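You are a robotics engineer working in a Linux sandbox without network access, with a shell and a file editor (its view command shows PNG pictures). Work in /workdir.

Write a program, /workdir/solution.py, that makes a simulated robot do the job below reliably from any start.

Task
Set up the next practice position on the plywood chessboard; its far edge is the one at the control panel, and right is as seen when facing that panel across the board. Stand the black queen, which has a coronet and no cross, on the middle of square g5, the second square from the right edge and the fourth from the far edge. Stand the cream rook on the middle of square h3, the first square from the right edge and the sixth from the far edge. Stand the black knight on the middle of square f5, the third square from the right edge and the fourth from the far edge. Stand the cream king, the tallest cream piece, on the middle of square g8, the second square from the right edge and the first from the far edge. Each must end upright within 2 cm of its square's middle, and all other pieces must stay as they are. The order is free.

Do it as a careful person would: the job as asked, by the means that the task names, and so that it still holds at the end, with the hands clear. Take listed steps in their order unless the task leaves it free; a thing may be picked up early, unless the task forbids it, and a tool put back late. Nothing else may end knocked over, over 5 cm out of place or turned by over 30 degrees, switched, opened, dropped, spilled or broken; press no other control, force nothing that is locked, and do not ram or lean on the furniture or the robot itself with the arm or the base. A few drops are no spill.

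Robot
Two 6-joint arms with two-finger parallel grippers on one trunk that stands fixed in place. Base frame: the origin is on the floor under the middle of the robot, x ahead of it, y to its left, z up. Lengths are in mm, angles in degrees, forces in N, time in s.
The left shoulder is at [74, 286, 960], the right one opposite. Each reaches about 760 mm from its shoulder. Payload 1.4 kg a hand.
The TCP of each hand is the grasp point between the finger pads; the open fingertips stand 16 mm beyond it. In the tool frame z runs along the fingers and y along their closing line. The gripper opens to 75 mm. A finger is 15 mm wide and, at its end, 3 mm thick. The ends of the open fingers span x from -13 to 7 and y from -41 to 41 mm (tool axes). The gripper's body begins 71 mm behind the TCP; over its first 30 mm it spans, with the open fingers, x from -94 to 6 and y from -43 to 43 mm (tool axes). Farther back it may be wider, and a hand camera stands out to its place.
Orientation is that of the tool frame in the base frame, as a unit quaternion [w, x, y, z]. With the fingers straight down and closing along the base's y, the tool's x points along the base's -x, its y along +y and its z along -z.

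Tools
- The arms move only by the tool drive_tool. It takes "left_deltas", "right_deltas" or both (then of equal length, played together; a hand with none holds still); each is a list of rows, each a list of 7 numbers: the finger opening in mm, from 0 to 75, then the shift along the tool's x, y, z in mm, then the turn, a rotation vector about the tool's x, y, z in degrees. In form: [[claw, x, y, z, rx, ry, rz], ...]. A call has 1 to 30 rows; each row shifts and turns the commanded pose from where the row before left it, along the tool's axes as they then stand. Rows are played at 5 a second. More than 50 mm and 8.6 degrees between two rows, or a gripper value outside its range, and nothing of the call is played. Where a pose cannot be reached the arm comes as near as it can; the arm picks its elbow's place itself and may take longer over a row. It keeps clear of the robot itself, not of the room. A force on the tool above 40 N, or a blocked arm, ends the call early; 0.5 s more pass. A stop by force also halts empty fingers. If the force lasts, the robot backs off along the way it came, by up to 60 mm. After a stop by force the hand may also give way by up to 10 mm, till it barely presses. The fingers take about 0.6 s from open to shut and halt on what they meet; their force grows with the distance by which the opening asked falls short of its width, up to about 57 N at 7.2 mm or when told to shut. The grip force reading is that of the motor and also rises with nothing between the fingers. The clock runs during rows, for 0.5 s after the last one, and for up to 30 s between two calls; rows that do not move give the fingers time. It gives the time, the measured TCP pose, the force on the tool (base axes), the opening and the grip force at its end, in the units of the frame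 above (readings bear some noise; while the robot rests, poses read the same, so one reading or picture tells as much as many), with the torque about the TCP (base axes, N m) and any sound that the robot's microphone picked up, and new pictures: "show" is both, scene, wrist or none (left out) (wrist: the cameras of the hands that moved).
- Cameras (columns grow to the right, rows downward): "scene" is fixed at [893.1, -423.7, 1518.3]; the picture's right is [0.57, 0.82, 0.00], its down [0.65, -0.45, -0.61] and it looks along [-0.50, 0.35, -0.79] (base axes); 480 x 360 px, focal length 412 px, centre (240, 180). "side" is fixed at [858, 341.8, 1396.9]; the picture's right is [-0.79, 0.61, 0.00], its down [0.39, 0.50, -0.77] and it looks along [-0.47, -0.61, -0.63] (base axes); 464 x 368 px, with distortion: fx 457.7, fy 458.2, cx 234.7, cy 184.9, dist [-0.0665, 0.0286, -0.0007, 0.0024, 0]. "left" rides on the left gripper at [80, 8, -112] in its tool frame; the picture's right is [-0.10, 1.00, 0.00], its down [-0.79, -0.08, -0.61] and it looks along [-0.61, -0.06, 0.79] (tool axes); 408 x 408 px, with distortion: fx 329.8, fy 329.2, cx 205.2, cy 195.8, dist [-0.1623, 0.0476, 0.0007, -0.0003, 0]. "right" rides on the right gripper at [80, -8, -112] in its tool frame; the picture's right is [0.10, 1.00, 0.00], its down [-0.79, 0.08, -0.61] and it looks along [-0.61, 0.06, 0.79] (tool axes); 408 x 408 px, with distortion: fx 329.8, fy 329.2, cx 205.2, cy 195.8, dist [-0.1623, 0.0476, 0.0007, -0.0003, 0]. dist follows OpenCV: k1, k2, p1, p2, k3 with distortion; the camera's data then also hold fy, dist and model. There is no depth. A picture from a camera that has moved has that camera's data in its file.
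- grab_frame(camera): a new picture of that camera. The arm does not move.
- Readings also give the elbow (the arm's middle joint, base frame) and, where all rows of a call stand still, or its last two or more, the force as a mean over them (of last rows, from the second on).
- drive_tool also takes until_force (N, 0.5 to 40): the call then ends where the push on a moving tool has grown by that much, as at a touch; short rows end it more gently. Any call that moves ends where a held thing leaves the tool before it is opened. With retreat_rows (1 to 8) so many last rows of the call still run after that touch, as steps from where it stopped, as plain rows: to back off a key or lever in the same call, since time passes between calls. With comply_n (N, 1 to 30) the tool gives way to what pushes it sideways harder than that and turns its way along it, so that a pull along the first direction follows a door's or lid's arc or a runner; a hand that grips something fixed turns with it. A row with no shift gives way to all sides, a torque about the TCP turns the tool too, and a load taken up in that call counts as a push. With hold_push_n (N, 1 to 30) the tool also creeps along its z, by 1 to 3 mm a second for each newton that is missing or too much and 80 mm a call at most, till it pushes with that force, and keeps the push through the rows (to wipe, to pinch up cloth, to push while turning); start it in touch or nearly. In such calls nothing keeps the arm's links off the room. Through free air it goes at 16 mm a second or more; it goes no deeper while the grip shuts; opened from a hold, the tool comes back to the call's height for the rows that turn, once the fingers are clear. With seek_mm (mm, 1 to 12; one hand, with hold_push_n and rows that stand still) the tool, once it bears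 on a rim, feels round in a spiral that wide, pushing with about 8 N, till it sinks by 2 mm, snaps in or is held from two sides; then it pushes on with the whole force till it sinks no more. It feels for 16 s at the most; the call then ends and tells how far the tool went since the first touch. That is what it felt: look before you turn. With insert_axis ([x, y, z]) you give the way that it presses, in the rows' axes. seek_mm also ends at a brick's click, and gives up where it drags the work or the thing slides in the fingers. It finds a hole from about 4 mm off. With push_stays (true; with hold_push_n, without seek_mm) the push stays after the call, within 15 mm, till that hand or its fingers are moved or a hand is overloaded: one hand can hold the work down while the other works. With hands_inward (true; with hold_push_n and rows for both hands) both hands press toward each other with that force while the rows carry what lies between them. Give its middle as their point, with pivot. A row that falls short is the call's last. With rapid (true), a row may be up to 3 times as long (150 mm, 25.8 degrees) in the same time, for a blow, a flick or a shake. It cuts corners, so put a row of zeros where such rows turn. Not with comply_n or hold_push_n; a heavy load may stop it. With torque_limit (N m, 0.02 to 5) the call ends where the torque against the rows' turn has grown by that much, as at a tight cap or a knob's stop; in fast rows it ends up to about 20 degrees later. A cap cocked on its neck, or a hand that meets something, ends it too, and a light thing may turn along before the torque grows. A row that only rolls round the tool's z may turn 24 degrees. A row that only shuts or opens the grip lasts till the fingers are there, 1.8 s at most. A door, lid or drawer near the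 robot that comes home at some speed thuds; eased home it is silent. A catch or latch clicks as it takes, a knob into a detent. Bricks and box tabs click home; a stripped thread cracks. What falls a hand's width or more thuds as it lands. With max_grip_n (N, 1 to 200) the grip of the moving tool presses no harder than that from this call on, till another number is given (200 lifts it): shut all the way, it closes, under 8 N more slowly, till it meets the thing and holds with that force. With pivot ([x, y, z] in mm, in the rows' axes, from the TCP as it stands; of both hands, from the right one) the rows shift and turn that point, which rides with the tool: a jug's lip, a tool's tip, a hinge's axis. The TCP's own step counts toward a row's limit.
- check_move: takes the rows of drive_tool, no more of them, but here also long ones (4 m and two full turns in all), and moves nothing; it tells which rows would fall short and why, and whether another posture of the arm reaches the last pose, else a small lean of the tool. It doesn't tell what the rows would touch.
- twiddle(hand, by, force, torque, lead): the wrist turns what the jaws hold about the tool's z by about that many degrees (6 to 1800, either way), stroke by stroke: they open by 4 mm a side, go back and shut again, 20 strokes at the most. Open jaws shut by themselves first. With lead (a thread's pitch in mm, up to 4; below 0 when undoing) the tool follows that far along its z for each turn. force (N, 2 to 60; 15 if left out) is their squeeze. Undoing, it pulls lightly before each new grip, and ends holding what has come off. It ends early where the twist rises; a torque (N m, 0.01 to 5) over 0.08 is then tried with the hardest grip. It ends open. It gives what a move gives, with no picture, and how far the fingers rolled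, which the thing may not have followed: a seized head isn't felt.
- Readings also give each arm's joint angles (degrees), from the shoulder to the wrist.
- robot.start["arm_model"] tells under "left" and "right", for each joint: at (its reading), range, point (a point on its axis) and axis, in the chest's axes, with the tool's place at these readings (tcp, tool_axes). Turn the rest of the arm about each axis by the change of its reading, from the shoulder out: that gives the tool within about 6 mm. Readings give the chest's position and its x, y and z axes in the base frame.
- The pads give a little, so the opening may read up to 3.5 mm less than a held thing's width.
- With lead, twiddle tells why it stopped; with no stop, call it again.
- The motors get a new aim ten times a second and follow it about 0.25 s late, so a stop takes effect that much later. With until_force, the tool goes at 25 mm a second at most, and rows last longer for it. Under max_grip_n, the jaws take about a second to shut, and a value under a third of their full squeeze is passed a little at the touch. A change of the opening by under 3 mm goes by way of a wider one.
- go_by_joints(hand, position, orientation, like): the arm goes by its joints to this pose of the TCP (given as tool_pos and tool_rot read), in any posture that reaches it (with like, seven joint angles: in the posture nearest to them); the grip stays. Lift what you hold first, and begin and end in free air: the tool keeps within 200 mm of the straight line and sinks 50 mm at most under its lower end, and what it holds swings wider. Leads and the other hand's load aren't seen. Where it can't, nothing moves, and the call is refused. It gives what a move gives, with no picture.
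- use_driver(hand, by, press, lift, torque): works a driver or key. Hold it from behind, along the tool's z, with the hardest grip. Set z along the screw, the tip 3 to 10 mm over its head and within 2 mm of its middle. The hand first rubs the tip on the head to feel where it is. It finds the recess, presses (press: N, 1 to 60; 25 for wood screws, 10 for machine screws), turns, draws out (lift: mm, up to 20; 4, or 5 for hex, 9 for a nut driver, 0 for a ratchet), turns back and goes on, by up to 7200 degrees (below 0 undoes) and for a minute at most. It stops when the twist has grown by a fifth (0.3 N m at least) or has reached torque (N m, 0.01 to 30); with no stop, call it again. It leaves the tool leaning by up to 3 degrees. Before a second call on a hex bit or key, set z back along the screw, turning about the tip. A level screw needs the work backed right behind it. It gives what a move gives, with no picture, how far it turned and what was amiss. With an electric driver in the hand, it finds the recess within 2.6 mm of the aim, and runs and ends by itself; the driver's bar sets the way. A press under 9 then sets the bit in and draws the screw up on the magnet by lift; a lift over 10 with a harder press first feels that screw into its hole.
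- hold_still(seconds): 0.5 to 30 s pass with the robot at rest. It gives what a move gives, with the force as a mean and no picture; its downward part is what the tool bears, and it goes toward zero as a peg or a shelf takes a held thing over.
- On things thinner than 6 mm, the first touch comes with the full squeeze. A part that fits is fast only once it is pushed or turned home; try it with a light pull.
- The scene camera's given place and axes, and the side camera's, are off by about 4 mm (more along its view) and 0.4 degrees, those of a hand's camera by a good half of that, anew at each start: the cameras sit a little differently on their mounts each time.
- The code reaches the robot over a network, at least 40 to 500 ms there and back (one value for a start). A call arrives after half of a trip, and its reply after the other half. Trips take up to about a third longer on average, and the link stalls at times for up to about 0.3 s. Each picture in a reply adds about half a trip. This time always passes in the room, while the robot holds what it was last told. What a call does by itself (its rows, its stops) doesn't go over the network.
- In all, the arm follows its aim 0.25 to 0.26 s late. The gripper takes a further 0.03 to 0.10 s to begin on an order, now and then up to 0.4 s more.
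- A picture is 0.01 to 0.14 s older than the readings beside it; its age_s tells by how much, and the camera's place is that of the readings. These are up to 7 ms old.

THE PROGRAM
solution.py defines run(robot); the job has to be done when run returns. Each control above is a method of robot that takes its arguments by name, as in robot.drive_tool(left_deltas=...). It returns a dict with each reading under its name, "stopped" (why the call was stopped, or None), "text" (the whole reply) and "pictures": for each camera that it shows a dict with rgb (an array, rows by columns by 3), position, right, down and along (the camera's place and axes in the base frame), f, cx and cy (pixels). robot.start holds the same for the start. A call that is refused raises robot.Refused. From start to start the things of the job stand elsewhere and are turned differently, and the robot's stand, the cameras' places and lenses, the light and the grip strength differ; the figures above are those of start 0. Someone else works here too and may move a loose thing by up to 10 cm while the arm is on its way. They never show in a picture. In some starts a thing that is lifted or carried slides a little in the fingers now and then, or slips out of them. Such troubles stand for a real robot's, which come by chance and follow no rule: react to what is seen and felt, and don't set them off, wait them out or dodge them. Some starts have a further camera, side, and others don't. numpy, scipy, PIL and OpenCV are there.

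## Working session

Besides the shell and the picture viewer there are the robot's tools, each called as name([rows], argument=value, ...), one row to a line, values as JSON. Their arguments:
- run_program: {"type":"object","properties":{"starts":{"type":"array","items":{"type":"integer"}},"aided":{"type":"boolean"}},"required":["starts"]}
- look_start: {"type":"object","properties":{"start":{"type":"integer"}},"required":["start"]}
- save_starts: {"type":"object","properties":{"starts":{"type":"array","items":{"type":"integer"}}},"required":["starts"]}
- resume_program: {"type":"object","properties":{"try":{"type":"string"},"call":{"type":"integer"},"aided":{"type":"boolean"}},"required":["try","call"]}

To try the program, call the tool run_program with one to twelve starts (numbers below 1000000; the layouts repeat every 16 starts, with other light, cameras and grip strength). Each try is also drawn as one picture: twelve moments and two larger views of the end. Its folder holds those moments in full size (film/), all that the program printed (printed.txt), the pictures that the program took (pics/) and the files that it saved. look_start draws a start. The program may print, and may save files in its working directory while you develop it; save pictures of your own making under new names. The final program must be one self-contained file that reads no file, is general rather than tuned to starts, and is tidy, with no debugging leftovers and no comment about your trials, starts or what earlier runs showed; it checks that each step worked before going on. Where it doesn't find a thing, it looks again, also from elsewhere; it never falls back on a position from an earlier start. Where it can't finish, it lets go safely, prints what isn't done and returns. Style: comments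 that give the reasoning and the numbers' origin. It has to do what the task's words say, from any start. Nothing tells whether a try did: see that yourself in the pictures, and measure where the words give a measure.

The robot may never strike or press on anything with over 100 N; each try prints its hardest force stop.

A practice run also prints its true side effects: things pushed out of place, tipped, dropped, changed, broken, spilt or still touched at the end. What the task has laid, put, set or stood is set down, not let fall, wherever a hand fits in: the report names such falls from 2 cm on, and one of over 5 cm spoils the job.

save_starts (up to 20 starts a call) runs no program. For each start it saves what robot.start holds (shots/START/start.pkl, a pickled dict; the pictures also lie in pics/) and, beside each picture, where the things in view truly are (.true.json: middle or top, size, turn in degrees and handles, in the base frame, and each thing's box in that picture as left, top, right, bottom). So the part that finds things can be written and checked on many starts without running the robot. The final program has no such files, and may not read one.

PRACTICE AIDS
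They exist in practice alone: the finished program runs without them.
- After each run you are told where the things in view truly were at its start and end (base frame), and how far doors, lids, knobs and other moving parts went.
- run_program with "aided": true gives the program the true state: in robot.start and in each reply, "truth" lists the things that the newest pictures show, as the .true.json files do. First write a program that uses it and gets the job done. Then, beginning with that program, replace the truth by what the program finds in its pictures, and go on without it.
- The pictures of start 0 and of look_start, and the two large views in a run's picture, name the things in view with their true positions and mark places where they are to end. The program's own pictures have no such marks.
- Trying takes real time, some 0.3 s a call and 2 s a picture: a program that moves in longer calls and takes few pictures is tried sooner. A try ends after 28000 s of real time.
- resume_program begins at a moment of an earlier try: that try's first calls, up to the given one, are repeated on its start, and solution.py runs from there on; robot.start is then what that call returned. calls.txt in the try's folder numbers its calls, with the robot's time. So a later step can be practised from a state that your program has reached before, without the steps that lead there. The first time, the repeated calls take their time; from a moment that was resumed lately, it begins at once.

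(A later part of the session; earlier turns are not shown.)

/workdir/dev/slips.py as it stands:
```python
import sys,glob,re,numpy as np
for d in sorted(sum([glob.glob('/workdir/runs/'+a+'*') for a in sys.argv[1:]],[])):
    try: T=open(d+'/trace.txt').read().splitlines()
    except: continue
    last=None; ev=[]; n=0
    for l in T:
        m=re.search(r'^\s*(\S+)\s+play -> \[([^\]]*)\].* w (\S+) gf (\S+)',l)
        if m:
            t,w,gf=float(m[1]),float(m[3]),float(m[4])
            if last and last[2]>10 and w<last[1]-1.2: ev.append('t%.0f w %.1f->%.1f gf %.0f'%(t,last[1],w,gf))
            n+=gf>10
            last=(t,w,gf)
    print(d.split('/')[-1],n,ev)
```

run_program(starts=[45,47,49,51,52,53,54,55,56,57,59,62], aided=true)

```text
start 45: the program ran to its end; ended at 371 s after 306 calls; force stops 0; side effects: none; picture: runs/026_start45/film.png
truly, at the start (base frame, mm): black queen middle [716.0, -208.0, 829.0], turned 87.0 degrees; square g five top [615.0, -177.0, 791.0], turned 180.0 degrees; white rook middle [564.0, -307.0, 818.0], turned -135.0 degrees; square h three top [561.0, -69.0, 791.0], turned 180.0 degrees; black knight middle [615.0, -78.0, 820.0], turned 36.0 degrees; square f five top [669.0, -177.0, 791.0], turned 180.0 degrees; white king middle [721.0, -343.0, 834.0], turned -172.0 degrees; square g eight top [615.0, -339.0, 791.0], turned 180.0 degrees; ring pull middle [425.0, -348.0, 869.0], turned to -0.0 degrees (shut 0.0, open 80.0); open soda can middle [422.0, -340.0, 810.0], turned -156.0 degrees; white knight middle [561.0, 41.0, 820.0], turned 142.0 degrees; black pawn middle [563.0, -15.0, 813.0], turned -130.0 degrees; scrap of masking tape middle [506.0, -495.0, 797.0], turned 180.0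 degrees; white pawn middle [616.0, -288.0, 813.0], turned -50.0 degrees; board power switch middle [612.0, -480.0, 972.0], turned to 11.0 degrees (shut -11.0, open 11.0); black pawn middle [618.0, -128.0, 813.0], turned 180.0 degrees
truly, at the end (base frame, mm): black queen middle [618.0, -173.0, 829.0], turned 127.0 degrees; square g five top [615.0, -177.0, 791.0], turned 180.0 degrees; white rook middle [565.0, -65.0, 818.0], turned -115.0 degrees; square h three top [561.0, -69.0, 791.0], turned 180.0 degrees; black knight middle [673.0, -177.0, 820.0], turned 16.0 degrees; square f five top [669.0, -177.0, 791.0], turned 180.0 degrees; white king middle [616.0, -337.0, 834.0], turned 137.0 degrees; square g eight top [615.0, -339.0, 791.0], turned 180.0 degrees; ring pull middle [425.0, -348.0, 869.0], turned to -0.0 degrees (shut 0.0, open 80.0); black pawn middle [618.0, -128.0, 813.0], turned 180.0 degrees; white pawn middle [616.0, -288.0, 813.0], turned -50.0 degrees; open soda can middle [422.0, -340.0, 810.0], turned -156.0 degrees; black pawn middle [563.0, -15.0, 813.0], turned -130.0 degrees; white pawn middle [667.0, -124.0, 813.0], turned 20.0 degrees; white pawn middle [670.0, -283.0, 813.0], turned -170.0 degrees; white knight middle [561.0, 41.0, 820.0], turned 142.0 degrees
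truly, parts that move: ring pull turns from 0 (shut) to 80 (open) degrees: -0 at the start, -0 to -0 on the way, -0 at the end; board power switch turns from -11 (shut) to 11 (open) degrees: 11 at the start, 11 to 11 on the way, 11 at the end; mode dial turns from 0 (shut) to 110 (open) degrees: 0 at the start, 0 to 0 on the way, 0 at the end; piece button slides from 0 (shut) to 3 (open) mm: -0 at the start, -0 to -0 on the way, -0 at the end; scan button slides from 0 (shut) to 3 (open) mm: -0 at the start, -0 to -0 on the way, -0 at the end
The black queen stands on g5, 6 mm from its middle.
The black knight stands on f5, 3 mm from its middle.
The cream rook stands on h3, 5 mm from its middle.
The cream king stands on g8, 3 mm from its middle.

start 47: the program ran to its end; ended at 413 s after 307 calls; force stops 0; side effects: none; picture: runs/026_start47/film.png
truly, at the start (base frame, mm): black queen middle [725.0, -179.0, 829.0], turned 55.0 degrees; square g five top [615.0, -177.0, 791.0], turned 180.0 degrees; white rook middle [582.0, -351.0, 818.0], turned -52.0 degrees; square h three top [561.0, -69.0, 791.0], turned 180.0 degrees; black knight middle [634.0, -73.0, 820.0], turned -166.0 degrees; square f five top [669.0, -177.0, 791.0], turned 180.0 degrees; white king middle [722.0, -321.0, 834.0], turned -87.0 degrees; square g eight top [615.0, -339.0, 791.0], turned 180.0 degrees; ring pull middle [425.0, -348.0, 869.0], turned to -0.0 degrees (shut 0.0, open 80.0); open soda can middle [422.0, -340.0, 810.0], turned -156.0 degrees; white knight middle [561.0, 41.0, 820.0], turned 142.0 degrees; black pawn middle [563.0, -15.0, 813.0], turned -130.0 degrees; scrap of masking tape middle [506.0, -495.0, 797.0], turned 180.0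 degrees; white pawn middle [616.0, -288.0, 813.0], turned -50.0 degrees; board power switch middle [612.0, -480.0, 972.0], turned to 11.0 degrees (shut -11.0, open 11.0); black pawn middle [618.0, -128.0, 813.0], turned 180.0 degrees
truly, at the end (base frame, mm): black queen middle [619.0, -177.0, 829.0], turned 75.0 degrees; square g five top [615.0, -177.0, 791.0], turned 180.0 degrees; white rook middle [561.0, -69.0, 818.0], turned -47.0 degrees; square h three top [561.0, -69.0, 791.0], turned 180.0 degrees; black knight middle [668.0, -178.0, 820.0], turned -166.0 degrees; square f five top [669.0, -177.0, 791.0], turned 180.0 degrees; white king middle [616.0, -335.0, 834.0], turned -126.0 degrees; square g eight top [615.0, -339.0, 791.0], turned 180.0 degrees; ring pull middle [425.0, -348.0, 869.0], turned to -0.0 degrees (shut 0.0, open 80.0); black pawn middle [618.0, -128.0, 813.0], turned 180.0 degrees; white pawn middle [616.0, -288.0, 813.0], turned -50.0 degrees; open soda can middle [422.0, -340.0, 810.0], turned -156.0 degrees; white pawn middle [667.0, -124.0, 813.0], turned 20.0 degrees; black pawn middle [563.0, -15.0, 813.0], turned -130.0 degrees; white pawn middle [670.0, -283.0, 813.0], turned -170.0 degrees; white bishop middle [669.0, -341.0, 824.0], turned 70.0 degrees
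truly, parts that move: ring pull turns from 0 (shut) to 80 (open) degrees: -0 at the start, -0 to -0 on the way, -0 at the end; board power switch turns from -11 (shut) to 11 (open) degrees: 11 at the start, 11 to 11 on the way, 11 at the end; mode dial turns from 0 (shut) to 110 (open) degrees: 0 at the start, 0 to 0 on the way, 0 at the end; piece button slides from 0 (shut) to 3 (open) mm: -0 at the start, -0 to -0 on the way, -0 at the end
The black queen stands on g5, 4 mm from its middle.
The black knight stands on f5, 1 mm from its middle.
The cream rook stands on h3, 1 mm from its middle.
The cream king stands on g8, 5 mm from its middle.

start 49: the program ran to its end; ended at 526 s after 326 calls; force stops 0; side effects: none; picture: runs/026_start49/film.png
truly, at the start (base frame, mm): black queen middle [726.0, -109.0, 829.0], turned -3.0 degrees; square g five top [615.0, -127.0, 791.0], turned 180.0 degrees; white rook middle [550.0, -258.0, 818.0], turned -41.0 degrees; square h three top [561.0, -19.0, 791.0], turned 180.0 degrees; black knight middle [624.0, -5.0, 820.0], turned -177.0 degrees; square f five top [669.0, -127.0, 791.0], turned 180.0 degrees; white king middle [721.0, -293.0, 834.0], turned -172.0 degrees; square g eight top [615.0, -289.0, 791.0], turned 180.0 degrees; ring pull middle [425.0, -298.0, 869.0], turned to -0.0 degrees (shut 0.0, open 80.0); open soda can middle [422.0, -290.0, 810.0], turned -156.0 degrees; white knight middle [561.0, 91.0, 820.0], turned 142.0 degrees; black pawn middle [563.0, 35.0, 813.0], turned -130.0 degrees; white pawn middle [616.0, -238.0, 813.0], turned -50.0 degrees; black pawn middle [618.0, -78.0, 813.0], turned 180.0 degrees; scrap of masking tape middle [506.0, -445.0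, 797.0], turned 180.0 degrees; board power switch middle [612.0, -430.0, 972.0], turned to 11.0 degrees (shut -11.0, open 11.0)
truly, at the end (base frame, mm): black queen middle [613.0, -125.0, 829.0], turned 19.0 degrees; square g five top [615.0, -127.0, 791.0], turned 180.0 degrees; white rook middle [558.0, -17.0, 818.0], turned 90.0 degrees; square h three top [561.0, -19.0, 791.0], turned 180.0 degrees; black knight middle [666.0, -126.0, 820.0], turned 177.0 degrees; square f five top [669.0, -127.0, 791.0], turned 180.0 degrees; white king middle [616.0, -289.0, 834.0], turned 138.0 degrees; square g eight top [615.0, -289.0, 791.0], turned 180.0 degrees; ring pull middle [425.0, -298.0, 869.0], turned to -0.0 degrees (shut 0.0, open 80.0); black pawn middle [618.0, -78.0, 813.0], turned 180.0 degrees; white pawn middle [616.0, -238.0, 813.0], turned -50.0 degrees; open soda can middle [422.0, -290.0, 810.0], turned -156.0 degrees; black pawn middle [563.0, 35.0, 813.0], turned -130.0 degrees; white pawn middle [667.0, -74.0, 813.0], turned 20.0 degrees; white pawn middle [670.0, -233.0, 813.0], turned -170.0 degrees; white bishop middle [669.0, -291.0, 824.0], turned 70.0 degrees
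truly, parts that move: ring pull turns from 0 (shut) to 80 (open) degrees: -0 at the start, -0 to -0 on the way, -0 at the end; board power switch turns from -11 (shut) to 11 (open) degrees: 11 at the start, 11 to 11 on the way, 11 at the end; mode dial turns from 0 (shut) to 110 (open) degrees: 0 at the start, 0 to 0 on the way, 0 at the end; scan button slides from 0 (shut) to 3 (open) mm: -0 at the start, -0 to -0 on the way, -0 at the end; piece button slides from 0 (shut) to 3 (open) mm: -0 at the start, -0 to -0 on the way, -0 at the end
The black queen stands on g5, 3 mm from its middle.
The black knight stands on f5, 3 mm from its middle.
The cream rook stands on h3, 3 mm from its middle.
The cream king stands on g8, 2 mm from its middle.

start 51: the program ran to its end; ended at 530 s after 367 calls; force stops 0; side effects: none; picture: runs/026_start51/film.png
truly, at the start (base frame, mm): black queen middle [700.0, -158.0, 829.0], turned 74.0 degrees; square g five top [615.0, -127.0, 791.0], turned 180.0 degrees; white rook middle [588.0, -295.0, 818.0], turned 111.0 degrees; square h three top [561.0, -19.0, 791.0], turned 180.0 degrees; black knight middle [638.0, -15.0, 820.0], turned 58.0 degrees; square f five top [669.0, -127.0, 791.0], turned 180.0 degrees; white king middle [721.0, -293.0, 834.0], turned -172.0 degrees; square g eight top [615.0, -289.0, 791.0], turned 180.0 degrees; ring pull middle [425.0, -298.0, 869.0], turned to -0.0 degrees (shut 0.0, open 80.0); open soda can middle [422.0, -290.0, 810.0], turned -156.0 degrees; scrap of masking tape middle [506.0, -445.0, 797.0], turned 180.0 degrees; board power switch middle [612.0, -430.0, 972.0], turned to 11.0 degrees (shut -11.0, open 11.0); white knight middle [561.0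, 91.0, 820.0], turned 142.0 degrees; black pawn middle [563.0, 35.0, 813.0], turned -130.0 degrees; white pawn middle [616.0, -238.0, 813.0], turned -50.0 degrees; black pawn middle [618.0, -78.0, 813.0], turned 180.0 degrees
truly, at the end (base frame, mm): black queen middle [616.0, -125.0, 829.0], turned 93.0 degrees; square g five top [615.0, -127.0, 791.0], turned 180.0 degrees; white rook middle [561.0, -17.0, 818.0], turned 154.0 degrees; square h three top [561.0, -19.0, 791.0], turned 180.0 degrees; black knight middle [671.0, -124.0, 820.0], turned 9.0 degrees; square f five top [669.0, -127.0, 791.0], turned 180.0 degrees; white king middle [617.0, -288.0, 834.0], turned 137.0 degrees; square g eight top [615.0, -289.0, 791.0], turned 180.0 degrees; ring pull middle [425.0, -298.0, 869.0], turned to -0.0 degrees (shut 0.0, open 80.0); black pawn middle [618.0, -78.0, 813.0], turned 180.0 degrees; white pawn middle [616.0, -238.0, 813.0], turned -50.0 degrees; open soda can middle [422.0, -290.0, 810.0], turned -156.0 degrees; white pawn middle [667.0, -74.0, 813.0], turned 20.0 degrees; black pawn middle [563.0, 35.0, 813.0], turned -130.0 degrees; white pawn middle [670.0, -233.0, 813.0], turned -170.0 degrees; white bishop middle [669.0, -291.0, 824.0], turned 70.0 degrees
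truly, parts that move: ring pull turns from 0 (shut) to 80 (open) degrees: -0 at the start, -0 to -0 on the way, -0 at the end; board power switch turns from -11 (shut) to 11 (open) degrees: 11 at the start, 11 to 11 on the way, 11 at the end; mode dial turns from 0 (shut) to 110 (open) degrees: 0 at the start, 0 to 0 on the way, 0 at the end; piece button slides from 0 (shut) to 3 (open) mm: -0 at the start, -0 to -0 on the way, -0 at the end; scan button slides from 0 (shut) to 3 (open) mm: -0 at the start, -0 to -0 on the way, -0 at the end
Trouble: the hand stays 11 mm off its way to the cream king
The black queen stands on g5, 3 mm from its middle.
The black knight stands on f5, 4 mm from its middle.
The cream rook stands on h3, 2 mm from its middle.
The cream king stands on g8, 3 mm from its middle.

start 52: the program ran to its end; ended at 379 s after 318 calls; force stops 0; side effects: none; picture: runs/026_start52/film.png
truly, at the start (base frame, mm): black queen middle [695.0, -207.0, 829.0], turned -5.0 degrees; square g five top [615.0, -177.0, 791.0], turned 180.0 degrees; white rook middle [569.0, -351.0, 818.0], turned 138.0 degrees; square h three top [561.0, -69.0, 791.0], turned 180.0 degrees; black knight middle [622.0, -35.0, 820.0], turned 73.0 degrees; square f five top [669.0, -177.0, 791.0], turned 180.0 degrees; white king middle [721.0, -343.0, 834.0], turned -172.0 degrees; square g eight top [615.0, -339.0, 791.0], turned 180.0 degrees; ring pull middle [425.0, -348.0, 869.0], turned to -0.0 degrees (shut 0.0, open 80.0); open soda can middle [422.0, -340.0, 810.0], turned -156.0 degrees; white knight middle [561.0, 41.0, 820.0], turned 142.0 degrees; black pawn middle [563.0, -15.0, 813.0], turned -130.0 degrees; white pawn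 middle [616.0, -288.0, 813.0], turned -50.0 degrees; scrap of masking tape middle [506.0, -495.0, 797.0], turned 180.0 degrees; board power switch middle [612.0, -480.0, 972.0], turned to 11.0 degrees (shut -11.0, open 11.0); black pawn middle [618.0, -128.0, 813.0], turned 180.0 degrees
truly, at the end (base frame, mm): black queen middle [615.0, -175.0, 829.0], turned 26.0 degrees; square g five top [615.0, -177.0, 791.0], turned 180.0 degrees; white rook middle [562.0, -67.0, 818.0], turned -161.0 degrees; square h three top [561.0, -69.0, 791.0], turned 180.0 degrees; black knight middle [670.0, -175.0, 820.0], turned 10.0 degrees; square f five top [669.0, -177.0, 791.0], turned 180.0 degrees; white king middle [612.0, -336.0, 834.0], turned 139.0 degrees; square g eight top [615.0, -339.0, 791.0], turned 180.0 degrees; ring pull middle [425.0, -348.0, 869.0], turned to -0.0 degrees (shut 0.0, open 80.0); black pawn middle [618.0, -128.0, 813.0], turned 180.0 degrees; white pawn middle [616.0, -288.0, 813.0], turned -50.0 degrees; open soda can middle [422.0, -340.0, 810.0], turned -156.0 degrees; black pawn middle [563.0, -15.0, 813.0], turned -130.0 degrees; white pawn middle [667.0, -124.0, 813.0], turned 20.0 degrees; white pawn middle [670.0, -283.0, 813.0], turned -170.0 degrees; white bishop middle [669.0, -341.0, 824.0], turned 70.0 degrees
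truly, parts that move: ring pull turns from 0 (shut) to 80 (open) degrees: -0 at the start, -0 to -0 on the way, -0 at the end; board power switch turns from -11 (shut) to 11 (open) degrees: 11 at the start, 11 to 11 on the way, 11 at the end; mode dial turns from 0 (shut) to 110 (open) degrees: 0 at the start, 0 to 0 on the way, 0 at the end; scan button slides from 0 (shut) to 3 (open) mm: -0 at the start, -0 to -0 on the way, -0 at the end; piece button slides from 0 (shut) to 3 (open) mm: -0 at the start, -0 to -0 on the way, -0 at the end
The black queen stands on g5, 2 mm from its middle.
The black knight stands on f5, 2 mm from its middle.
The cream rook stands on h3, 2 mm from its middle.
The cream king stands on g8, 4 mm from its middle.

start 53: the program ran to its end; ended at 396 s after 315 calls; force stops 0; side effects: none; picture: runs/026_start53/film.png
truly, at the start (base frame, mm): black queen middle [732.0, -159.0, 829.0], turned 129.0 degrees; square g five top [615.0, -127.0, 791.0], turned 180.0 degrees; white rook middle [567.0, -300.0, 818.0], turned 178.0 degrees; square h three top [561.0, -19.0, 791.0], turned 180.0 degrees; black knight middle [617.0, -6.0, 820.0], turned -101.0 degrees; square f five top [669.0, -127.0, 791.0], turned 180.0 degrees; white king middle [720.0, -260.0, 834.0], turned 86.0 degrees; square g eight top [615.0, -289.0, 791.0], turned 180.0 degrees; ring pull middle [425.0, -298.0, 869.0], turned to -0.0 degrees (shut 0.0, open 80.0); open soda can middle [422.0, -290.0, 810.0], turned -156.0 degrees; scrap of masking tape middle [506.0, -445.0, 797.0], turned 180.0 degrees; white knight middle [561.0, 91.0, 820.0], turned 142.0 degrees; black pawn middle [563.0, 35.0, 813.0], turned -130.0 degrees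; board power switch middle [612.0, -430.0, 972.0], turned to 11.0 degrees (shut -11.0, open 11.0); white pawn middle [616.0, -238.0, 813.0], turned -50.0 degrees; black pawn middle [618.0, -78.0, 813.0], turned 180.0 degrees
truly, at the end (base frame, mm): black queen middle [618.0, -127.0, 829.0], turned 158.0 degrees; square g five top [615.0, -127.0, 791.0], turned 180.0 degrees; white rook middle [563.0, -18.0, 818.0], turned -62.0 degrees; square h three top [561.0, -19.0, 791.0], turned 180.0 degrees; black knight middle [671.0, -129.0, 820.0], turned -139.0 degrees; square f five top [669.0, -127.0, 791.0], turned 180.0 degrees; white king middle [610.0, -285.0, 834.0], turned 38.0 degrees; square g eight top [615.0, -289.0, 791.0], turned 180.0 degrees; ring pull middle [425.0, -298.0, 869.0], turned to -0.0 degrees (shut 0.0, open 80.0); black pawn middle [618.0, -78.0, 813.0], turned 180.0 degrees; white pawn middle [616.0, -238.0, 813.0], turned -50.0 degrees; open soda can middle [422.0, -290.0, 810.0], turned -156.0 degrees; white pawn middle [667.0, -74.0, 813.0], turned 20.0 degrees; black pawn middle [563.0, 35.0, 813.0], turned -130.0 degrees; white pawn middle [670.0, -233.0, 813.0], turned -170.0 degrees; white bishop middle [669.0, -291.0, 824.0], turned 70.0 degrees
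truly, parts that move: ring pull turns from 0 (shut) to 80 (open) degrees: -0 at the start, -0 to -0 on the way, -0 at the end; board power switch turns from -11 (shut) to 11 (open) degrees: 11 at the start, 11 to 11 on the way, 11 at the end; mode dial turns from 0 (shut) to 110 (open) degrees: 0 at the start, 0 to 0 on the way, 0 at the end; piece button slides from 0 (shut) to 3 (open) mm: -0 at the start, -0 to -0 on the way, -0 at the end; scan button slides from 0 (shut) to 3 (open) mm: -0 at the start, -0 to -0 on the way, -0 at the end
The black queen stands on g5, 3 mm from its middle.
The black knight stands on f5, 4 mm from its middle.
The cream rook stands on h3, 2 mm from its middle.
The cream king stands on g8, 6 mm from its middle.

start 54: the program ran to its end; ended at 444 s after 307 calls; force stops 0; side effects: none; picture: runs/026_start54/film.png
truly, at the start (base frame, mm): black queen middle [729.0, -161.0, 829.0], turned 143.0 degrees; square g five top [615.0, -177.0, 791.0], turned 180.0 degrees; white rook middle [578.0, -349.0, 818.0], turned -8.0 degrees; square h three top [561.0, -69.0, 791.0], turned 180.0 degrees; black knight middle [620.0, -77.0, 820.0], turned -104.0 degrees; square f five top [669.0, -177.0, 791.0], turned 180.0 degrees; white king middle [721.0, -343.0, 834.0], turned -172.0 degrees; square g eight top [615.0, -339.0, 791.0], turned 180.0 degrees; ring pull middle [425.0, -348.0, 869.0], turned to -0.0 degrees (shut 0.0, open 80.0); open soda can middle [422.0, -340.0, 810.0], turned -156.0 degrees; white knight middle [561.0, 41.0, 820.0], turned 142.0 degrees; black pawn middle [563.0, -15.0, 813.0], turned -130.0 degrees; white pawn middle [616.0, -288.0, 813.0], turned -50.0 degrees; scrap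 of masking tape middle [506.0, -495.0, 797.0], turned 180.0 degrees; board power switch middle [612.0, -480.0, 972.0], turned to 11.0 degrees (shut -11.0, open 11.0); black pawn middle [618.0, -128.0, 813.0], turned 180.0 degrees
truly, at the end (base frame, mm): black queen middle [616.0, -177.0, 829.0], turned 144.0 degrees; square g five top [615.0, -177.0, 791.0], turned 180.0 degrees; white rook middle [560.0, -70.0, 818.0], turned 2.0 degrees; square h three top [561.0, -69.0, 791.0], turned 180.0 degrees; black knight middle [666.0, -179.0, 820.0], turned -156.0 degrees; square f five top [669.0, -177.0, 791.0], turned 180.0 degrees; white king middle [618.0, -339.0, 834.0], turned 138.0 degrees; square g eight top [615.0, -339.0, 791.0], turned 180.0 degrees; ring pull middle [425.0, -348.0, 869.0], turned to -0.0 degrees (shut 0.0, open 80.0); black pawn middle [618.0, -128.0, 813.0], turned 180.0 degrees; white pawn middle [616.0, -288.0, 813.0], turned -50.0 degrees; open soda can middle [422.0, -340.0, 810.0], turned -156.0 degrees; white pawn middle [667.0, -124.0, 813.0], turned 20.0 degrees; black pawn middle [563.0, -15.0, 813.0], turned -130.0 degrees; white pawn middle [670.0, -283.0, 813.0], turned -170.0 degrees; white bishop middle [669.0, -341.0, 824.0], turned 70.0 degrees
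truly, parts that move: ring pull turns from 0 (shut) to 80 (open) degrees: -0 at the start, -0 to -0 on the way, -0 at the end; board power switch turns from -11 (shut) to 11 (open) degrees: 11 at the start, 11 to 11 on the way, 11 at the end; mode dial turns from 0 (shut) to 110 (open) degrees: 0 at the start, 0 to 0 on the way, 0 at the end; piece button slides from 0 (shut) to 3 (open) mm: -0 at the start, -0 to -0 on the way, -0 at the end; scan button slides from 0 (shut) to 3 (open) mm: -0 at the start, -0 to -0 on the way, -0 at the end
The black queen stands on g5, 2 mm from its middle.
The black knight stands on f5, 3 mm from its middle.
The cream rook stands on h3, 1 mm from its middle.
The cream king stands on g8, 3 mm from its middle.

start 55: the program ran to its end; ended at 390 s after 295 calls; force stops 0; side effects: none; picture: runs/026_start55/film.png
truly, at the start (base frame, mm): black queen middle [708.0, -208.0, 829.0], turned 114.0 degrees; square g five top [615.0, -177.0, 791.0], turned 180.0 degrees; white rook middle [567.0, -325.0, 818.0], turned -19.0 degrees; square h three top [561.0, -69.0, 791.0], turned 180.0 degrees; black knight middle [609.0, -84.0, 820.0], turned -83.0 degrees; square f five top [669.0, -177.0, 791.0], turned 180.0 degrees; white king middle [721.0, -343.0, 834.0], turned -172.0 degrees; square g eight top [615.0, -339.0, 791.0], turned 180.0 degrees; ring pull middle [425.0, -348.0, 869.0], turned to -0.0 degrees (shut 0.0, open 80.0); open soda can middle [422.0, -340.0, 810.0], turned -156.0 degrees; scrap of masking tape middle [506.0, -495.0, 797.0], turned 180.0 degrees; board power switch middle [612.0, -480.0, 972.0], turned to 11.0 degrees (shut -11.0, open 11.0); white knight middle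 [561.0, 41.0, 820.0], turned 142.0 degrees; white pawn middle [616.0, -288.0, 813.0], turned -50.0 degrees; black pawn middle [563.0, -15.0, 813.0], turned -130.0 degrees; black pawn middle [618.0, -128.0, 813.0], turned 180.0 degrees
truly, at the end (base frame, mm): black queen middle [615.0, -177.0, 829.0], turned 74.0 degrees; square g five top [615.0, -177.0, 791.0], turned 180.0 degrees; white rook middle [561.0, -68.0, 818.0], turned -8.0 degrees; square h three top [561.0, -69.0, 791.0], turned 180.0 degrees; black knight middle [667.0, -178.0, 820.0], turned -173.0 degrees; square f five top [669.0, -177.0, 791.0], turned 180.0 degrees; white king middle [617.0, -337.0, 834.0], turned 138.0 degrees; square g eight top [615.0, -339.0, 791.0], turned 180.0 degrees; ring pull middle [425.0, -348.0, 869.0], turned to -0.0 degrees (shut 0.0, open 80.0); black pawn middle [618.0, -128.0, 813.0], turned 180.0 degrees; white pawn middle [616.0, -288.0, 813.0], turned -50.0 degrees; open soda can middle [422.0, -340.0, 810.0], turned -156.0 degrees; black pawn middle [563.0, -15.0, 813.0], turned -130.0 degrees; white pawn middle [667.0, -124.0, 813.0], turned 20.0 degrees; white pawn middle [670.0, -283.0, 813.0], turned -170.0 degrees; white knight middle [561.0, 41.0, 820.0], turned 142.0 degrees
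truly, parts that move: ring pull turns from 0 (shut) to 80 (open) degrees: -0 at the start, -0 to -0 on the way, -0 at the end; board power switch turns from -11 (shut) to 11 (open) degrees: 11 at the start, 11 to 11 on the way, 11 at the end; mode dial turns from 0 (shut) to 110 (open) degrees: 0 at the start, 0 to 0 on the way, 0 at the end; piece button slides from 0 (shut) to 3 (open) mm: -0 at the start, -0 to -0 on the way, -0 at the end
The black queen stands on g5, 1 mm from its middle.
The black knight stands on f5, 0 mm from its middle.
The cream rook stands on h3, 1 mm from its middle.
The cream king stands on g8, 3 mm from its middle.

start 56: the program ran to its end; ended at 456 s after 347 calls; force stops 0; side effects: none; picture: runs/026_start56/film.png
truly, at the start (base frame, mm): black queen middle [728.0, -160.0, 829.0], turned -147.0 degrees; square g five top [615.0, -177.0, 791.0], turned 180.0 degrees; white rook middle [563.0, -327.0, 818.0], turned -139.0 degrees; square h three top [561.0, -69.0, 791.0], turned 180.0 degrees; black knight middle [624.0, -39.0, 820.0], turned -93.0 degrees; square f five top [669.0, -177.0, 791.0], turned 180.0 degrees; white king middle [726.0, -338.0, 834.0], turned 90.0 degrees; square g eight top [615.0, -339.0, 791.0], turned 180.0 degrees; ring pull middle [425.0, -348.0, 869.0], turned to -0.0 degrees (shut 0.0, open 80.0); open soda can middle [422.0, -340.0, 810.0], turned -156.0 degrees; white knight middle [561.0, 41.0, 820.0], turned 142.0 degrees; black pawn middle [563.0, -15.0, 813.0], turned -130.0 degrees; scrap of masking tape middle [506.0, -495.0, 797.0], turned 180.0 degrees; white pawn middle [616.0, -288.0, 813.0], turned -50.0 degrees; board power switch middle [612.0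, -480.0, 972.0], turned to 11.0 degrees (shut -11.0, open 11.0); black pawn middle [618.0, -128.0, 813.0], turned 180.0 degrees
truly, at the end (base frame, mm): black queen middle [617.0, -177.0, 829.0], turned -147.0 degrees; square g five top [615.0, -177.0, 791.0], turned 180.0 degrees; white rook middle [560.0, -69.0, 818.0], turned -117.0 degrees; square h three top [561.0, -69.0, 791.0], turned 180.0 degrees; black knight middle [668.0, -177.0, 820.0], turned -150.0 degrees; square f five top [669.0, -177.0, 791.0], turned 180.0 degrees; white king middle [614.0, -337.0, 834.0], turned 69.0 degrees; square g eight top [615.0, -339.0, 791.0], turned 180.0 degrees; ring pull middle [425.0, -348.0, 869.0], turned to -0.0 degrees (shut 0.0, open 80.0); black pawn middle [618.0, -128.0, 813.0], turned 180.0 degrees; white pawn middle [616.0, -288.0, 813.0], turned -50.0 degrees; white pawn middle [667.0, -124.0, 813.0], turned 20.0 degrees; open soda can middle [422.0, -340.0, 810.0], turned -156.0 degrees; black pawn middle [563.0, -15.0, 813.0], turned -130.0 degrees; white pawn middle [670.0, -283.0, 813.0], turned -170.0 degrees; white knight middle [561.0, 41.0, 820.0], turned 142.0 degrees
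truly, parts that move: ring pull turns from 0 (shut) to 80 (open) degrees: -0 at the start, -0 to -0 on the way, -0 at the end; board power switch turns from -11 (shut) to 11 (open) degrees: 11 at the start, 11 to 11 on the way, 11 at the end; mode dial turns from 0 (shut) to 110 (open) degrees: 0 at the start, 0 to 0 on the way, 0 at the end; piece button slides from 0 (shut) to 3 (open) mm: -0 at the start, -0 to -0 on the way, -0 at the end; scan button slides from 0 (shut) to 3 (open) mm: -0 at the start, -0 to -0 on the way, -0 at the end
Trouble: the cream rook is no longer where it was
The black queen stands on g5, 3 mm from its middle.
The black knight stands on f5, 1 mm from its middle.
The cream rook stands on h3, 1 mm from its middle.
The cream king stands on g8, 2 mm from its middle.

start 57: the program ran to its end; ended at 411 s after 311 calls; force stops 0; side effects: none; picture: runs/026_start57/film.png
truly, at the start (base frame, mm): black queen middle [724.0, -119.0, 829.0], turned -103.0 degrees; square g five top [615.0, -127.0, 791.0], turned 180.0 degrees; white rook middle [591.0, -302.0, 818.0], turned 71.0 degrees; square h three top [561.0, -19.0, 791.0], turned 180.0 degrees; black knight middle [614.0, -3.0, 820.0], turned -2.0 degrees; square f five top [669.0, -127.0, 791.0], turned 180.0 degrees; white king middle [721.0, -293.0, 834.0], turned -172.0 degrees; square g eight top [615.0, -289.0, 791.0], turned 180.0 degrees; ring pull middle [425.0, -298.0, 869.0], turned to -0.0 degrees (shut 0.0, open 80.0); open soda can middle [422.0, -290.0, 810.0], turned -156.0 degrees; scrap of masking tape middle [506.0, -445.0, 797.0], turned 180.0 degrees; white pawn middle [616.0, -238.0, 813.0], turned -50.0 degrees; black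 pawn middle [618.0, -78.0, 813.0], turned 180.0 degrees; white bishop middle [669.0, -291.0, 824.0], turned 70.0 degrees; white pawn middle [670.0, -233.0, 813.0], turned -170.0 degrees; black pawn middle [563.0, 35.0, 813.0], turned -130.0 degrees
truly, at the end (base frame, mm): black queen middle [616.0, -128.0, 829.0], turned -72.0 degrees; square g five top [615.0, -127.0, 791.0], turned 180.0 degrees; white rook middle [564.0, -18.0, 818.0], turned 62.0 degrees; square h three top [561.0, -19.0, 791.0], turned 180.0 degrees; black knight middle [671.0, -126.0, 820.0], turned -6.0 degrees; square f five top [669.0, -127.0, 791.0], turned 180.0 degrees; white king middle [617.0, -291.0, 834.0], turned 138.0 degrees; square g eight top [615.0, -289.0, 791.0], turned 180.0 degrees; ring pull middle [425.0, -298.0, 869.0], turned to -0.0 degrees (shut 0.0, open 80.0); black pawn middle [618.0, -78.0, 813.0], turned 180.0 degrees; white pawn middle [616.0, -238.0, 813.0], turned -50.0 degrees; open soda can middle [422.0, -290.0, 810.0], turned -156.0 degrees; white pawn middle [667.0, -74.0, 813.0], turned 20.0 degrees; black pawn middle [563.0, 35.0, 813.0], turned -130.0 degrees; white pawn middle [670.0, -233.0, 813.0], turned -170.0 degrees; white bishop middle [669.0, -291.0, 824.0], turned 70.0 degrees
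truly, parts that move: ring pull turns from 0 (shut) to 80 (open) degrees: -0 at the start, -0 to -0 on the way, -0 at the end; board power switch turns from -11 (shut) to 11 (open) degrees: 11 at the start, 11 to 11 on the way, 11 at the end; scan button slides from 0 (shut) to 3 (open) mm: -0 at the start, -0 to -0 on the way, -0 at the end; mode dial turns from 0 (shut) to 110 (open) degrees: 0 at the start, 0 to 0 on the way, 0 at the end; piece button slides from 0 (shut) to 3 (open) mm: -0 at the start, -0 to -0 on the way, -0 at the end
The black queen stands on g5, 2 mm from its middle.
The black knight stands on f5, 2 mm from its middle.
The cream rook stands on h3, 3 mm from its middle.
The cream king stands on g8, 3 mm from its middle.

start 59: the program ran to its end; ended at 374 s after 299 calls; force stops 0; side effects: none; picture: runs/026_start59/film.png
truly, at the start (base frame, mm): black queen middle [728.0, -176.0, 829.0], turned 136.0 degrees; square g five top [615.0, -177.0, 791.0], turned -180.0 degrees; white rook middle [587.0, -352.0, 818.0], turned -102.0 degrees; square h three top [561.0, -69.0, 791.0], turned -180.0 degrees; black knight middle [623.0, -65.0, 820.0], turned -179.0 degrees; square f five top [669.0, -177.0, 791.0], turned -180.0 degrees; white king middle [721.0, -343.0, 834.0], turned -172.0 degrees; square g eight top [615.0, -339.0, 791.0], turned -180.0 degrees; ring pull middle [425.0, -348.0, 869.0], turned to -0.0 degrees (shut 0.0, open 80.0); open soda can middle [422.0, -340.0, 810.0], turned -156.0 degrees; white knight middle [561.0, 41.0, 820.0], turned 142.0 degrees; black pawn middle [563.0, -15.0, 813.0], turned -130.0 degrees; scrap of masking tape middle [506.0, -494.0, 797.0], turned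 -180.0 degrees; board power switch middle [612.0, -480.0, 972.0], turned to 11.0 degrees (shut -11.0, open 11.0); white pawn middle [616.0, -288.0, 813.0], turned -50.0 degrees; black pawn middle [618.0, -128.0, 813.0], turned -180.0 degrees
truly, at the end (base frame, mm): black queen middle [616.0, -174.0, 829.0], turned 146.0 degrees; square g five top [615.0, -177.0, 791.0], turned -180.0 degrees; white rook middle [561.0, -66.0, 818.0], turned -102.0 degrees; square h three top [561.0, -69.0, 791.0], turned -180.0 degrees; black knight middle [667.0, -175.0, 820.0], turned -178.0 degrees; square f five top [669.0, -177.0, 791.0], turned -180.0 degrees; white king middle [617.0, -339.0, 834.0], turned 137.0 degrees; square g eight top [615.0, -339.0, 791.0], turned -180.0 degrees; ring pull middle [425.0, -348.0, 869.0], turned to -0.0 degrees (shut 0.0, open 80.0); black pawn middle [618.0, -128.0, 813.0], turned -180.0 degrees; white pawn middle [616.0, -288.0, 813.0], turned -50.0 degrees; open soda can middle [422.0, -340.0, 810.0], turned -156.0 degrees; white pawn middle [667.0, -123.0, 813.0], turned 20.0 degrees; black pawn middle [563.0, -15.0, 813.0], turned -130.0 degrees; white pawn middle [670.0, -283.0, 813.0], turned -170.0 degrees; white bishop middle [669.0, -341.0, 824.0], turned 70.0 degrees
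truly, parts that move: ring pull turns from 0 (shut) to 80 (open) degrees: -0 at the start, -0 to -0 on the way, -0 at the end; board power switch turns from -11 (shut) to 11 (open) degrees: 11 at the start, 11 to 11 on the way, 11 at the end; mode dial turns from 0 (shut) to 110 (open) degrees: 0 at the start, 0 to 0 on the way, 0 at the end; scan button slides from 0 (shut) to 3 (open) mm: -0 at the start, -0 to -0 on the way, -0 at the end; piece button slides from 0 (shut) to 3 (open) mm: -0 at the start, -0 to -0 on the way, -0 at the end
The black queen stands on g5, 3 mm from its middle.
The black knight stands on f5, 3 mm from its middle.
The cream rook stands on h3, 2 mm from its middle.
The cream king stands on g8, 3 mm from its middle.

start 62: the program ran to its end; ended at 367 s after 311 calls; force stops 0; side effects: none; picture: runs/026_start62/film.png
truly, at the start (base frame, mm): black queen middle [711.0, -176.0, 829.0], turned 134.0 degrees; square g five top [615.0, -177.0, 791.0], turned 180.0 degrees; white rook middle [569.0, -308.0, 818.0], turned 167.0 degrees; square h three top [561.0, -69.0, 791.0], turned 180.0 degrees; black knight middle [628.0, -52.0, 820.0], turned 174.0 degrees; square f five top [669.0, -177.0, 791.0], turned 180.0 degrees; white king middle [721.0, -343.0, 834.0], turned -172.0 degrees; square g eight top [615.0, -339.0, 791.0], turned 180.0 degrees; ring pull middle [425.0, -348.0, 869.0], turned to -0.0 degrees (shut 0.0, open 80.0); open soda can middle [422.0, -340.0, 810.0], turned -156.0 degrees; white knight middle [561.0, 41.0, 820.0], turned 142.0 degrees; black pawn middle [563.0, -15.0, 813.0], turned -130.0 degrees; white pawn middle [616.0, -288.0, 813.0], turned -50.0 degrees; scrap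 of masking tape middle [506.0, -495.0, 797.0], turned 180.0 degrees; black pawn middle [618.0, -128.0, 813.0], turned 180.0 degrees; board power switch middle [612.0, -480.0, 972.0], turned to 11.0 degrees (shut -11.0, open 11.0)
truly, at the end (base frame, mm): black queen middle [616.0, -177.0, 829.0], turned 154.0 degrees; square g five top [615.0, -177.0, 791.0], turned 180.0 degrees; white rook middle [560.0, -68.0, 818.0], turned 167.0 degrees; square h three top [561.0, -69.0, 791.0], turned 180.0 degrees; black knight middle [669.0, -179.0, 820.0], turned 173.0 degrees; square f five top [669.0, -177.0, 791.0], turned 180.0 degrees; white king middle [617.0, -338.0, 834.0], turned 137.0 degrees; square g eight top [615.0, -339.0, 791.0], turned 180.0 degrees; ring pull middle [425.0, -348.0, 869.0], turned to -0.0 degrees (shut 0.0, open 80.0); black pawn middle [618.0, -128.0, 813.0], turned 180.0 degrees; white pawn middle [616.0, -288.0, 813.0], turned -50.0 degrees; open soda can middle [422.0, -340.0, 810.0], turned -156.0 degrees; white pawn middle [667.0, -124.0, 813.0], turned 20.0 degrees; black pawn middle [563.0, -15.0, 813.0], turned -130.0 degrees; white pawn middle [670.0, -283.0, 813.0], turned -170.0 degrees; white bishop middle [669.0, -341.0, 824.0], turned 70.0 degrees
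truly, parts that move: ring pull turns from 0 (shut) to 80 (open) degrees: -0 at the start, -0 to -0 on the way, -0 at the end; board power switch turns from -11 (shut) to 11 (open) degrees: 11 at the start, 11 to 11 on the way, 11 at the end; mode dial turns from 0 (shut) to 110 (open) degrees: 0 at the start, 0 to 0 on the way, 0 at the end; piece button slides from 0 (shut) to 3 (open) mm: -0 at the start, -0 to -0 on the way, -0 at the end
The black queen stands on g5, 2 mm from its middle.
The black knight stands on f5, 3 mm from its middle.
The cream rook stands on h3, 1 mm from its middle.
The cream king stands on g8, 2 mm from its middle.
```

```bash
cd /workdir; export OMP_NUM_THREADS=1; python3 dev/slips.py 026; python3 dev/t25.py 026 | tail -12; grep -n -B14 -A3 TROUBLE runs/026_start51/trace.txt | cut -c1-190; grep PLAN runs/026_start51/trace.txt | cut -c1-170
```

```text
026_start45 36 []
026_start47 38 []
026_start49 42 []
026_start51 39 []
026_start52 40 []
026_start53 41 []
026_start54 38 []
026_start55 35 []
026_start56 34 []
026_start57 38 []
026_start59 34 []
026_start62 35 []
held 0.1 0.13 22 before 2.4 4.9 after 1.4 4.6 z -0.1 0.5 worse>2: 0 better>2: 0 {'black queen': 15, 'cream king': 5, 'black knight': 2}
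held 0.13 0.2 8 before 3.5 4.9 after 2.6 4.2 z -0.1 0.3 worse>2: 0 better>2: 2 {'black queen': 1, 'cream king': 2, 'black knight': 5}
held 0.2 9 2 before 1.6 1.8 after 1.4 1.7 z 0.2 -0.0 worse>2: 0 better>2: 0 {'cream king': 2}
confirm -9 0.02 228 before 0.9 3.3 after 1.3 7.2 z 0.0 0.0 worse>2: 15 better>2: 0 {'black queen': 53, 'cream king': 57, 'black knight': 53, 'cream rook': 65}
confirm 0.02 0.04 19 before 1.7 4.5 after 2.9 10.2 z 0.0 0.0 worse>2: 4 better>2: 0 {'black queen': 2, 'cream king': 8, 'black knight': 3, 'cream rook': 6}
confirm 0.04 0.06 12 before 2.0 3.4 after 3.3 8.6 z -0.2 -0.2 worse>2: 4 better>2: 0 {'black queen': 4, 'cream king': 4, 'black knight': 4}
confirm 0.06 0.08 13 before 2.2 4.1 after 2.8 7.4 z -0.2 -0.2 worse>2: 4 better>2: 0 {'black queen': 5, 'cream king': 5, 'black knight': 3}
confirm 0.08 0.1 4 before 1.7 2.3 after 0.9 1.5 z 0.0 0.0 worse>2: 0 better>2: 0 {'black queen': 4}
confirm 0.1 0.13 9 before 3.9 4.9 after 2.4 2.9 z 0.0 0.0 worse>2: 0 better>2: 3 {'black queen': 4, 'black knight': 4, 'cream rook': 1}
confirm 0.13 0.2 5 before 3.2 4.8 after 1.6 3.3 z 0.0 0.0 worse>2: 0 better>2: 2 {'black knight': 4, 'cream rook': 1}
confirm 0.2 9 1 before 4.4 4.4 after 1.0 1.0 z 0.0 0.0 worse>2: 0 better>2: 1 {'black knight': 1}

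513- 380.4 swing 2.3
514- 382.1 locate 24 [0.  0.1 0.1] [-0.2  0.9 -1.3]
515- 382.1 view #142
516- 382.1 confirm cream king [ -28.9 -193.3    0. ] shift [-1.1  0.   0. ] g 536 a 932 b 2 TRUE [ -29. -193.] z0.0 tilt 0 yaw -172.0
517- 384.2   play -> [ -25.3 -194.8  125.7] el 35.3 lag [-0.1 -0.4  0.6 -0.1 -0.1 -0.1] w 42.1 gf 0.0 F [-0.8, -0.2, 0.2]  
518- 384.2 settled by=[-0.2 -0.1 -0.8  0.3 -0.1 -0.1] miss=[ -3.6   1.5 -17.7]
519- 385.7   play -> [ -32.  -191.1  103.3] el 38.5 lag [ 0.   0.3 -1.1  0.1 -0.1  0.2] w 42.1 gf 0.1 F [-13.7, 0.0, -2.7]  
520- 385.7 settled by=[ 0.1  0.2  2.5 -1.  -0.   0.1] miss=[ 3.1 -2.2  4.7]
521- 387.3   play -> [ -24.3 -193.2  118.1] el 36.5 lag [-0.1  0.2  0.6 -0.2  0.  -0.3] w 42.1 gf 0.0 F [12.7, -0.7, 1.5]  
522- 387.3 settled by=[-0.2  0.  -0.5 -0.4  0.  -0.1] miss=[ -4.6  -0.1 -10.1]
523- 388.7   play -> [ -31.8 -194.5  101.4] el 38.4 lag [-0.1  0.1 -1.1  0.6  0.  -0.3] w 42.1 gf 0.1 F [-5.0, 0.5, -1.9]  
524- 388.7 settled by=[-0.   0.   1.2  0.4 -0.  -0.1] miss=[2.9 1.2 6.6]
525- 390.1   play -> [ -25.9 -192.   118.6] el 36.2 lag [ 0.1  0.2  0.6 -0.5 -0.1  0.2] w 42.1 gf 0.0 F [-7.8, 0.1, -1.4]  
526- 390.1 settled by=[ 0.1 -0.  -0.8 -0.2 -0.1  0.1] miss=[ -3.   -1.3 -10.6]
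527: 390.1 TROUBLE why=the hand stays 11 mm off its way to the cream king
528- 392.7   play -> [-251.8 -154.3  181.3] el 55.0 lag [ 0.1 -0.8 -0.   0.5  0.5  0.6] w 75.1 gf 0.2 F [11.0, 0.3, 2.6]  
529- 392.7 followed miss=[-0.1 -1.4 -1.3] dq=[-0.1  0.   0.2 -0.1  0.2  0.2] sag=[0.02, 0.13, -0.54, 0.27, -0.0, 0.03]
530- 393.7 locate 65 [ 0.   0.  -0.2] [ 0.1 -1.1 -0.2]
  45.1 PLAN black queen [-49.5 -58.    0. ] cost 6.4 tilt 48 h 52.0 yaw 10.0 -> 30.0 open 41.0 clear 30 16 n 14 lift 15
 140.8 PLAN black knight [-111.8   84.4    0. ] cost 9.5 tilt 42 h 50.0 yaw 40.0 -> 0.0 open 37.0 clear 29 14 n 47 lift 15
 254.8 PLAN cream rook [-161.8 -194.8    0. ] cost 6.6 tilt 27 h 43.0 yaw -30.0 -> 10.0 open 39.0 clear 20 18 n 42 lift 15
 363.8 PLAN cream king [ -28.9 -193.3    0. ] cost 8.7 tilt 48 h 55.0 yaw 10.0 -> -40.0 open 42.0 clear 19 20 n 24 lift 15
 426.1 PLAN cream king [ -28.9 -193.3    0. ] cost 8.8 tilt 48 h 55.0 yaw 10.0 -> -40.0 open 42.0 clear 19 20 n 24 lift 15
```

```bash
cd /workdir; export OMP_NUM_THREADS=1; grep -h PLAN runs/025*/trace.txt runs/026*/trace.txt | sed -E 's/.*PLAN (\w+ \w+) .*clear ([0-9]+) ([0-9]+) n [0-9]+ lift ([0-9]+)/\1 \4/' | sort | uniq -c; grep -h "at grasp" runs/025*/trace.txt runs/026*/trace.txt | sed 's/.*=//' | sort -n | awk '{a[NR]=$1} END{print a[int(NR/2)], a[int(NR*.9)], a[NR]}'; grep -h "cpu" runs/026*/trace.txt
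```

```text
     29 black knight 15
      1 black knight 30
     20 black queen 15
     21 cream king 15
     24 cream rook 15
1.6465433787218409 2.4315537108060092 2.843870990090958
 371.2 cpu 111.644934743
 413.3 cpu 107.997851684
 525.3 cpu 121.947724429
 530.1 cpu 123.40079899599999
 379.4 cpu 111.941098409
 395.6 cpu 113.474968374
 443.5 cpu 113.920168144
 389.9 cpu 110.699711902
 455.9 cpu 136.665930651
 410.6 cpu 112.662848104
 373.8 cpu 115.74130494900001
 366.8 cpu 107.855534338
```

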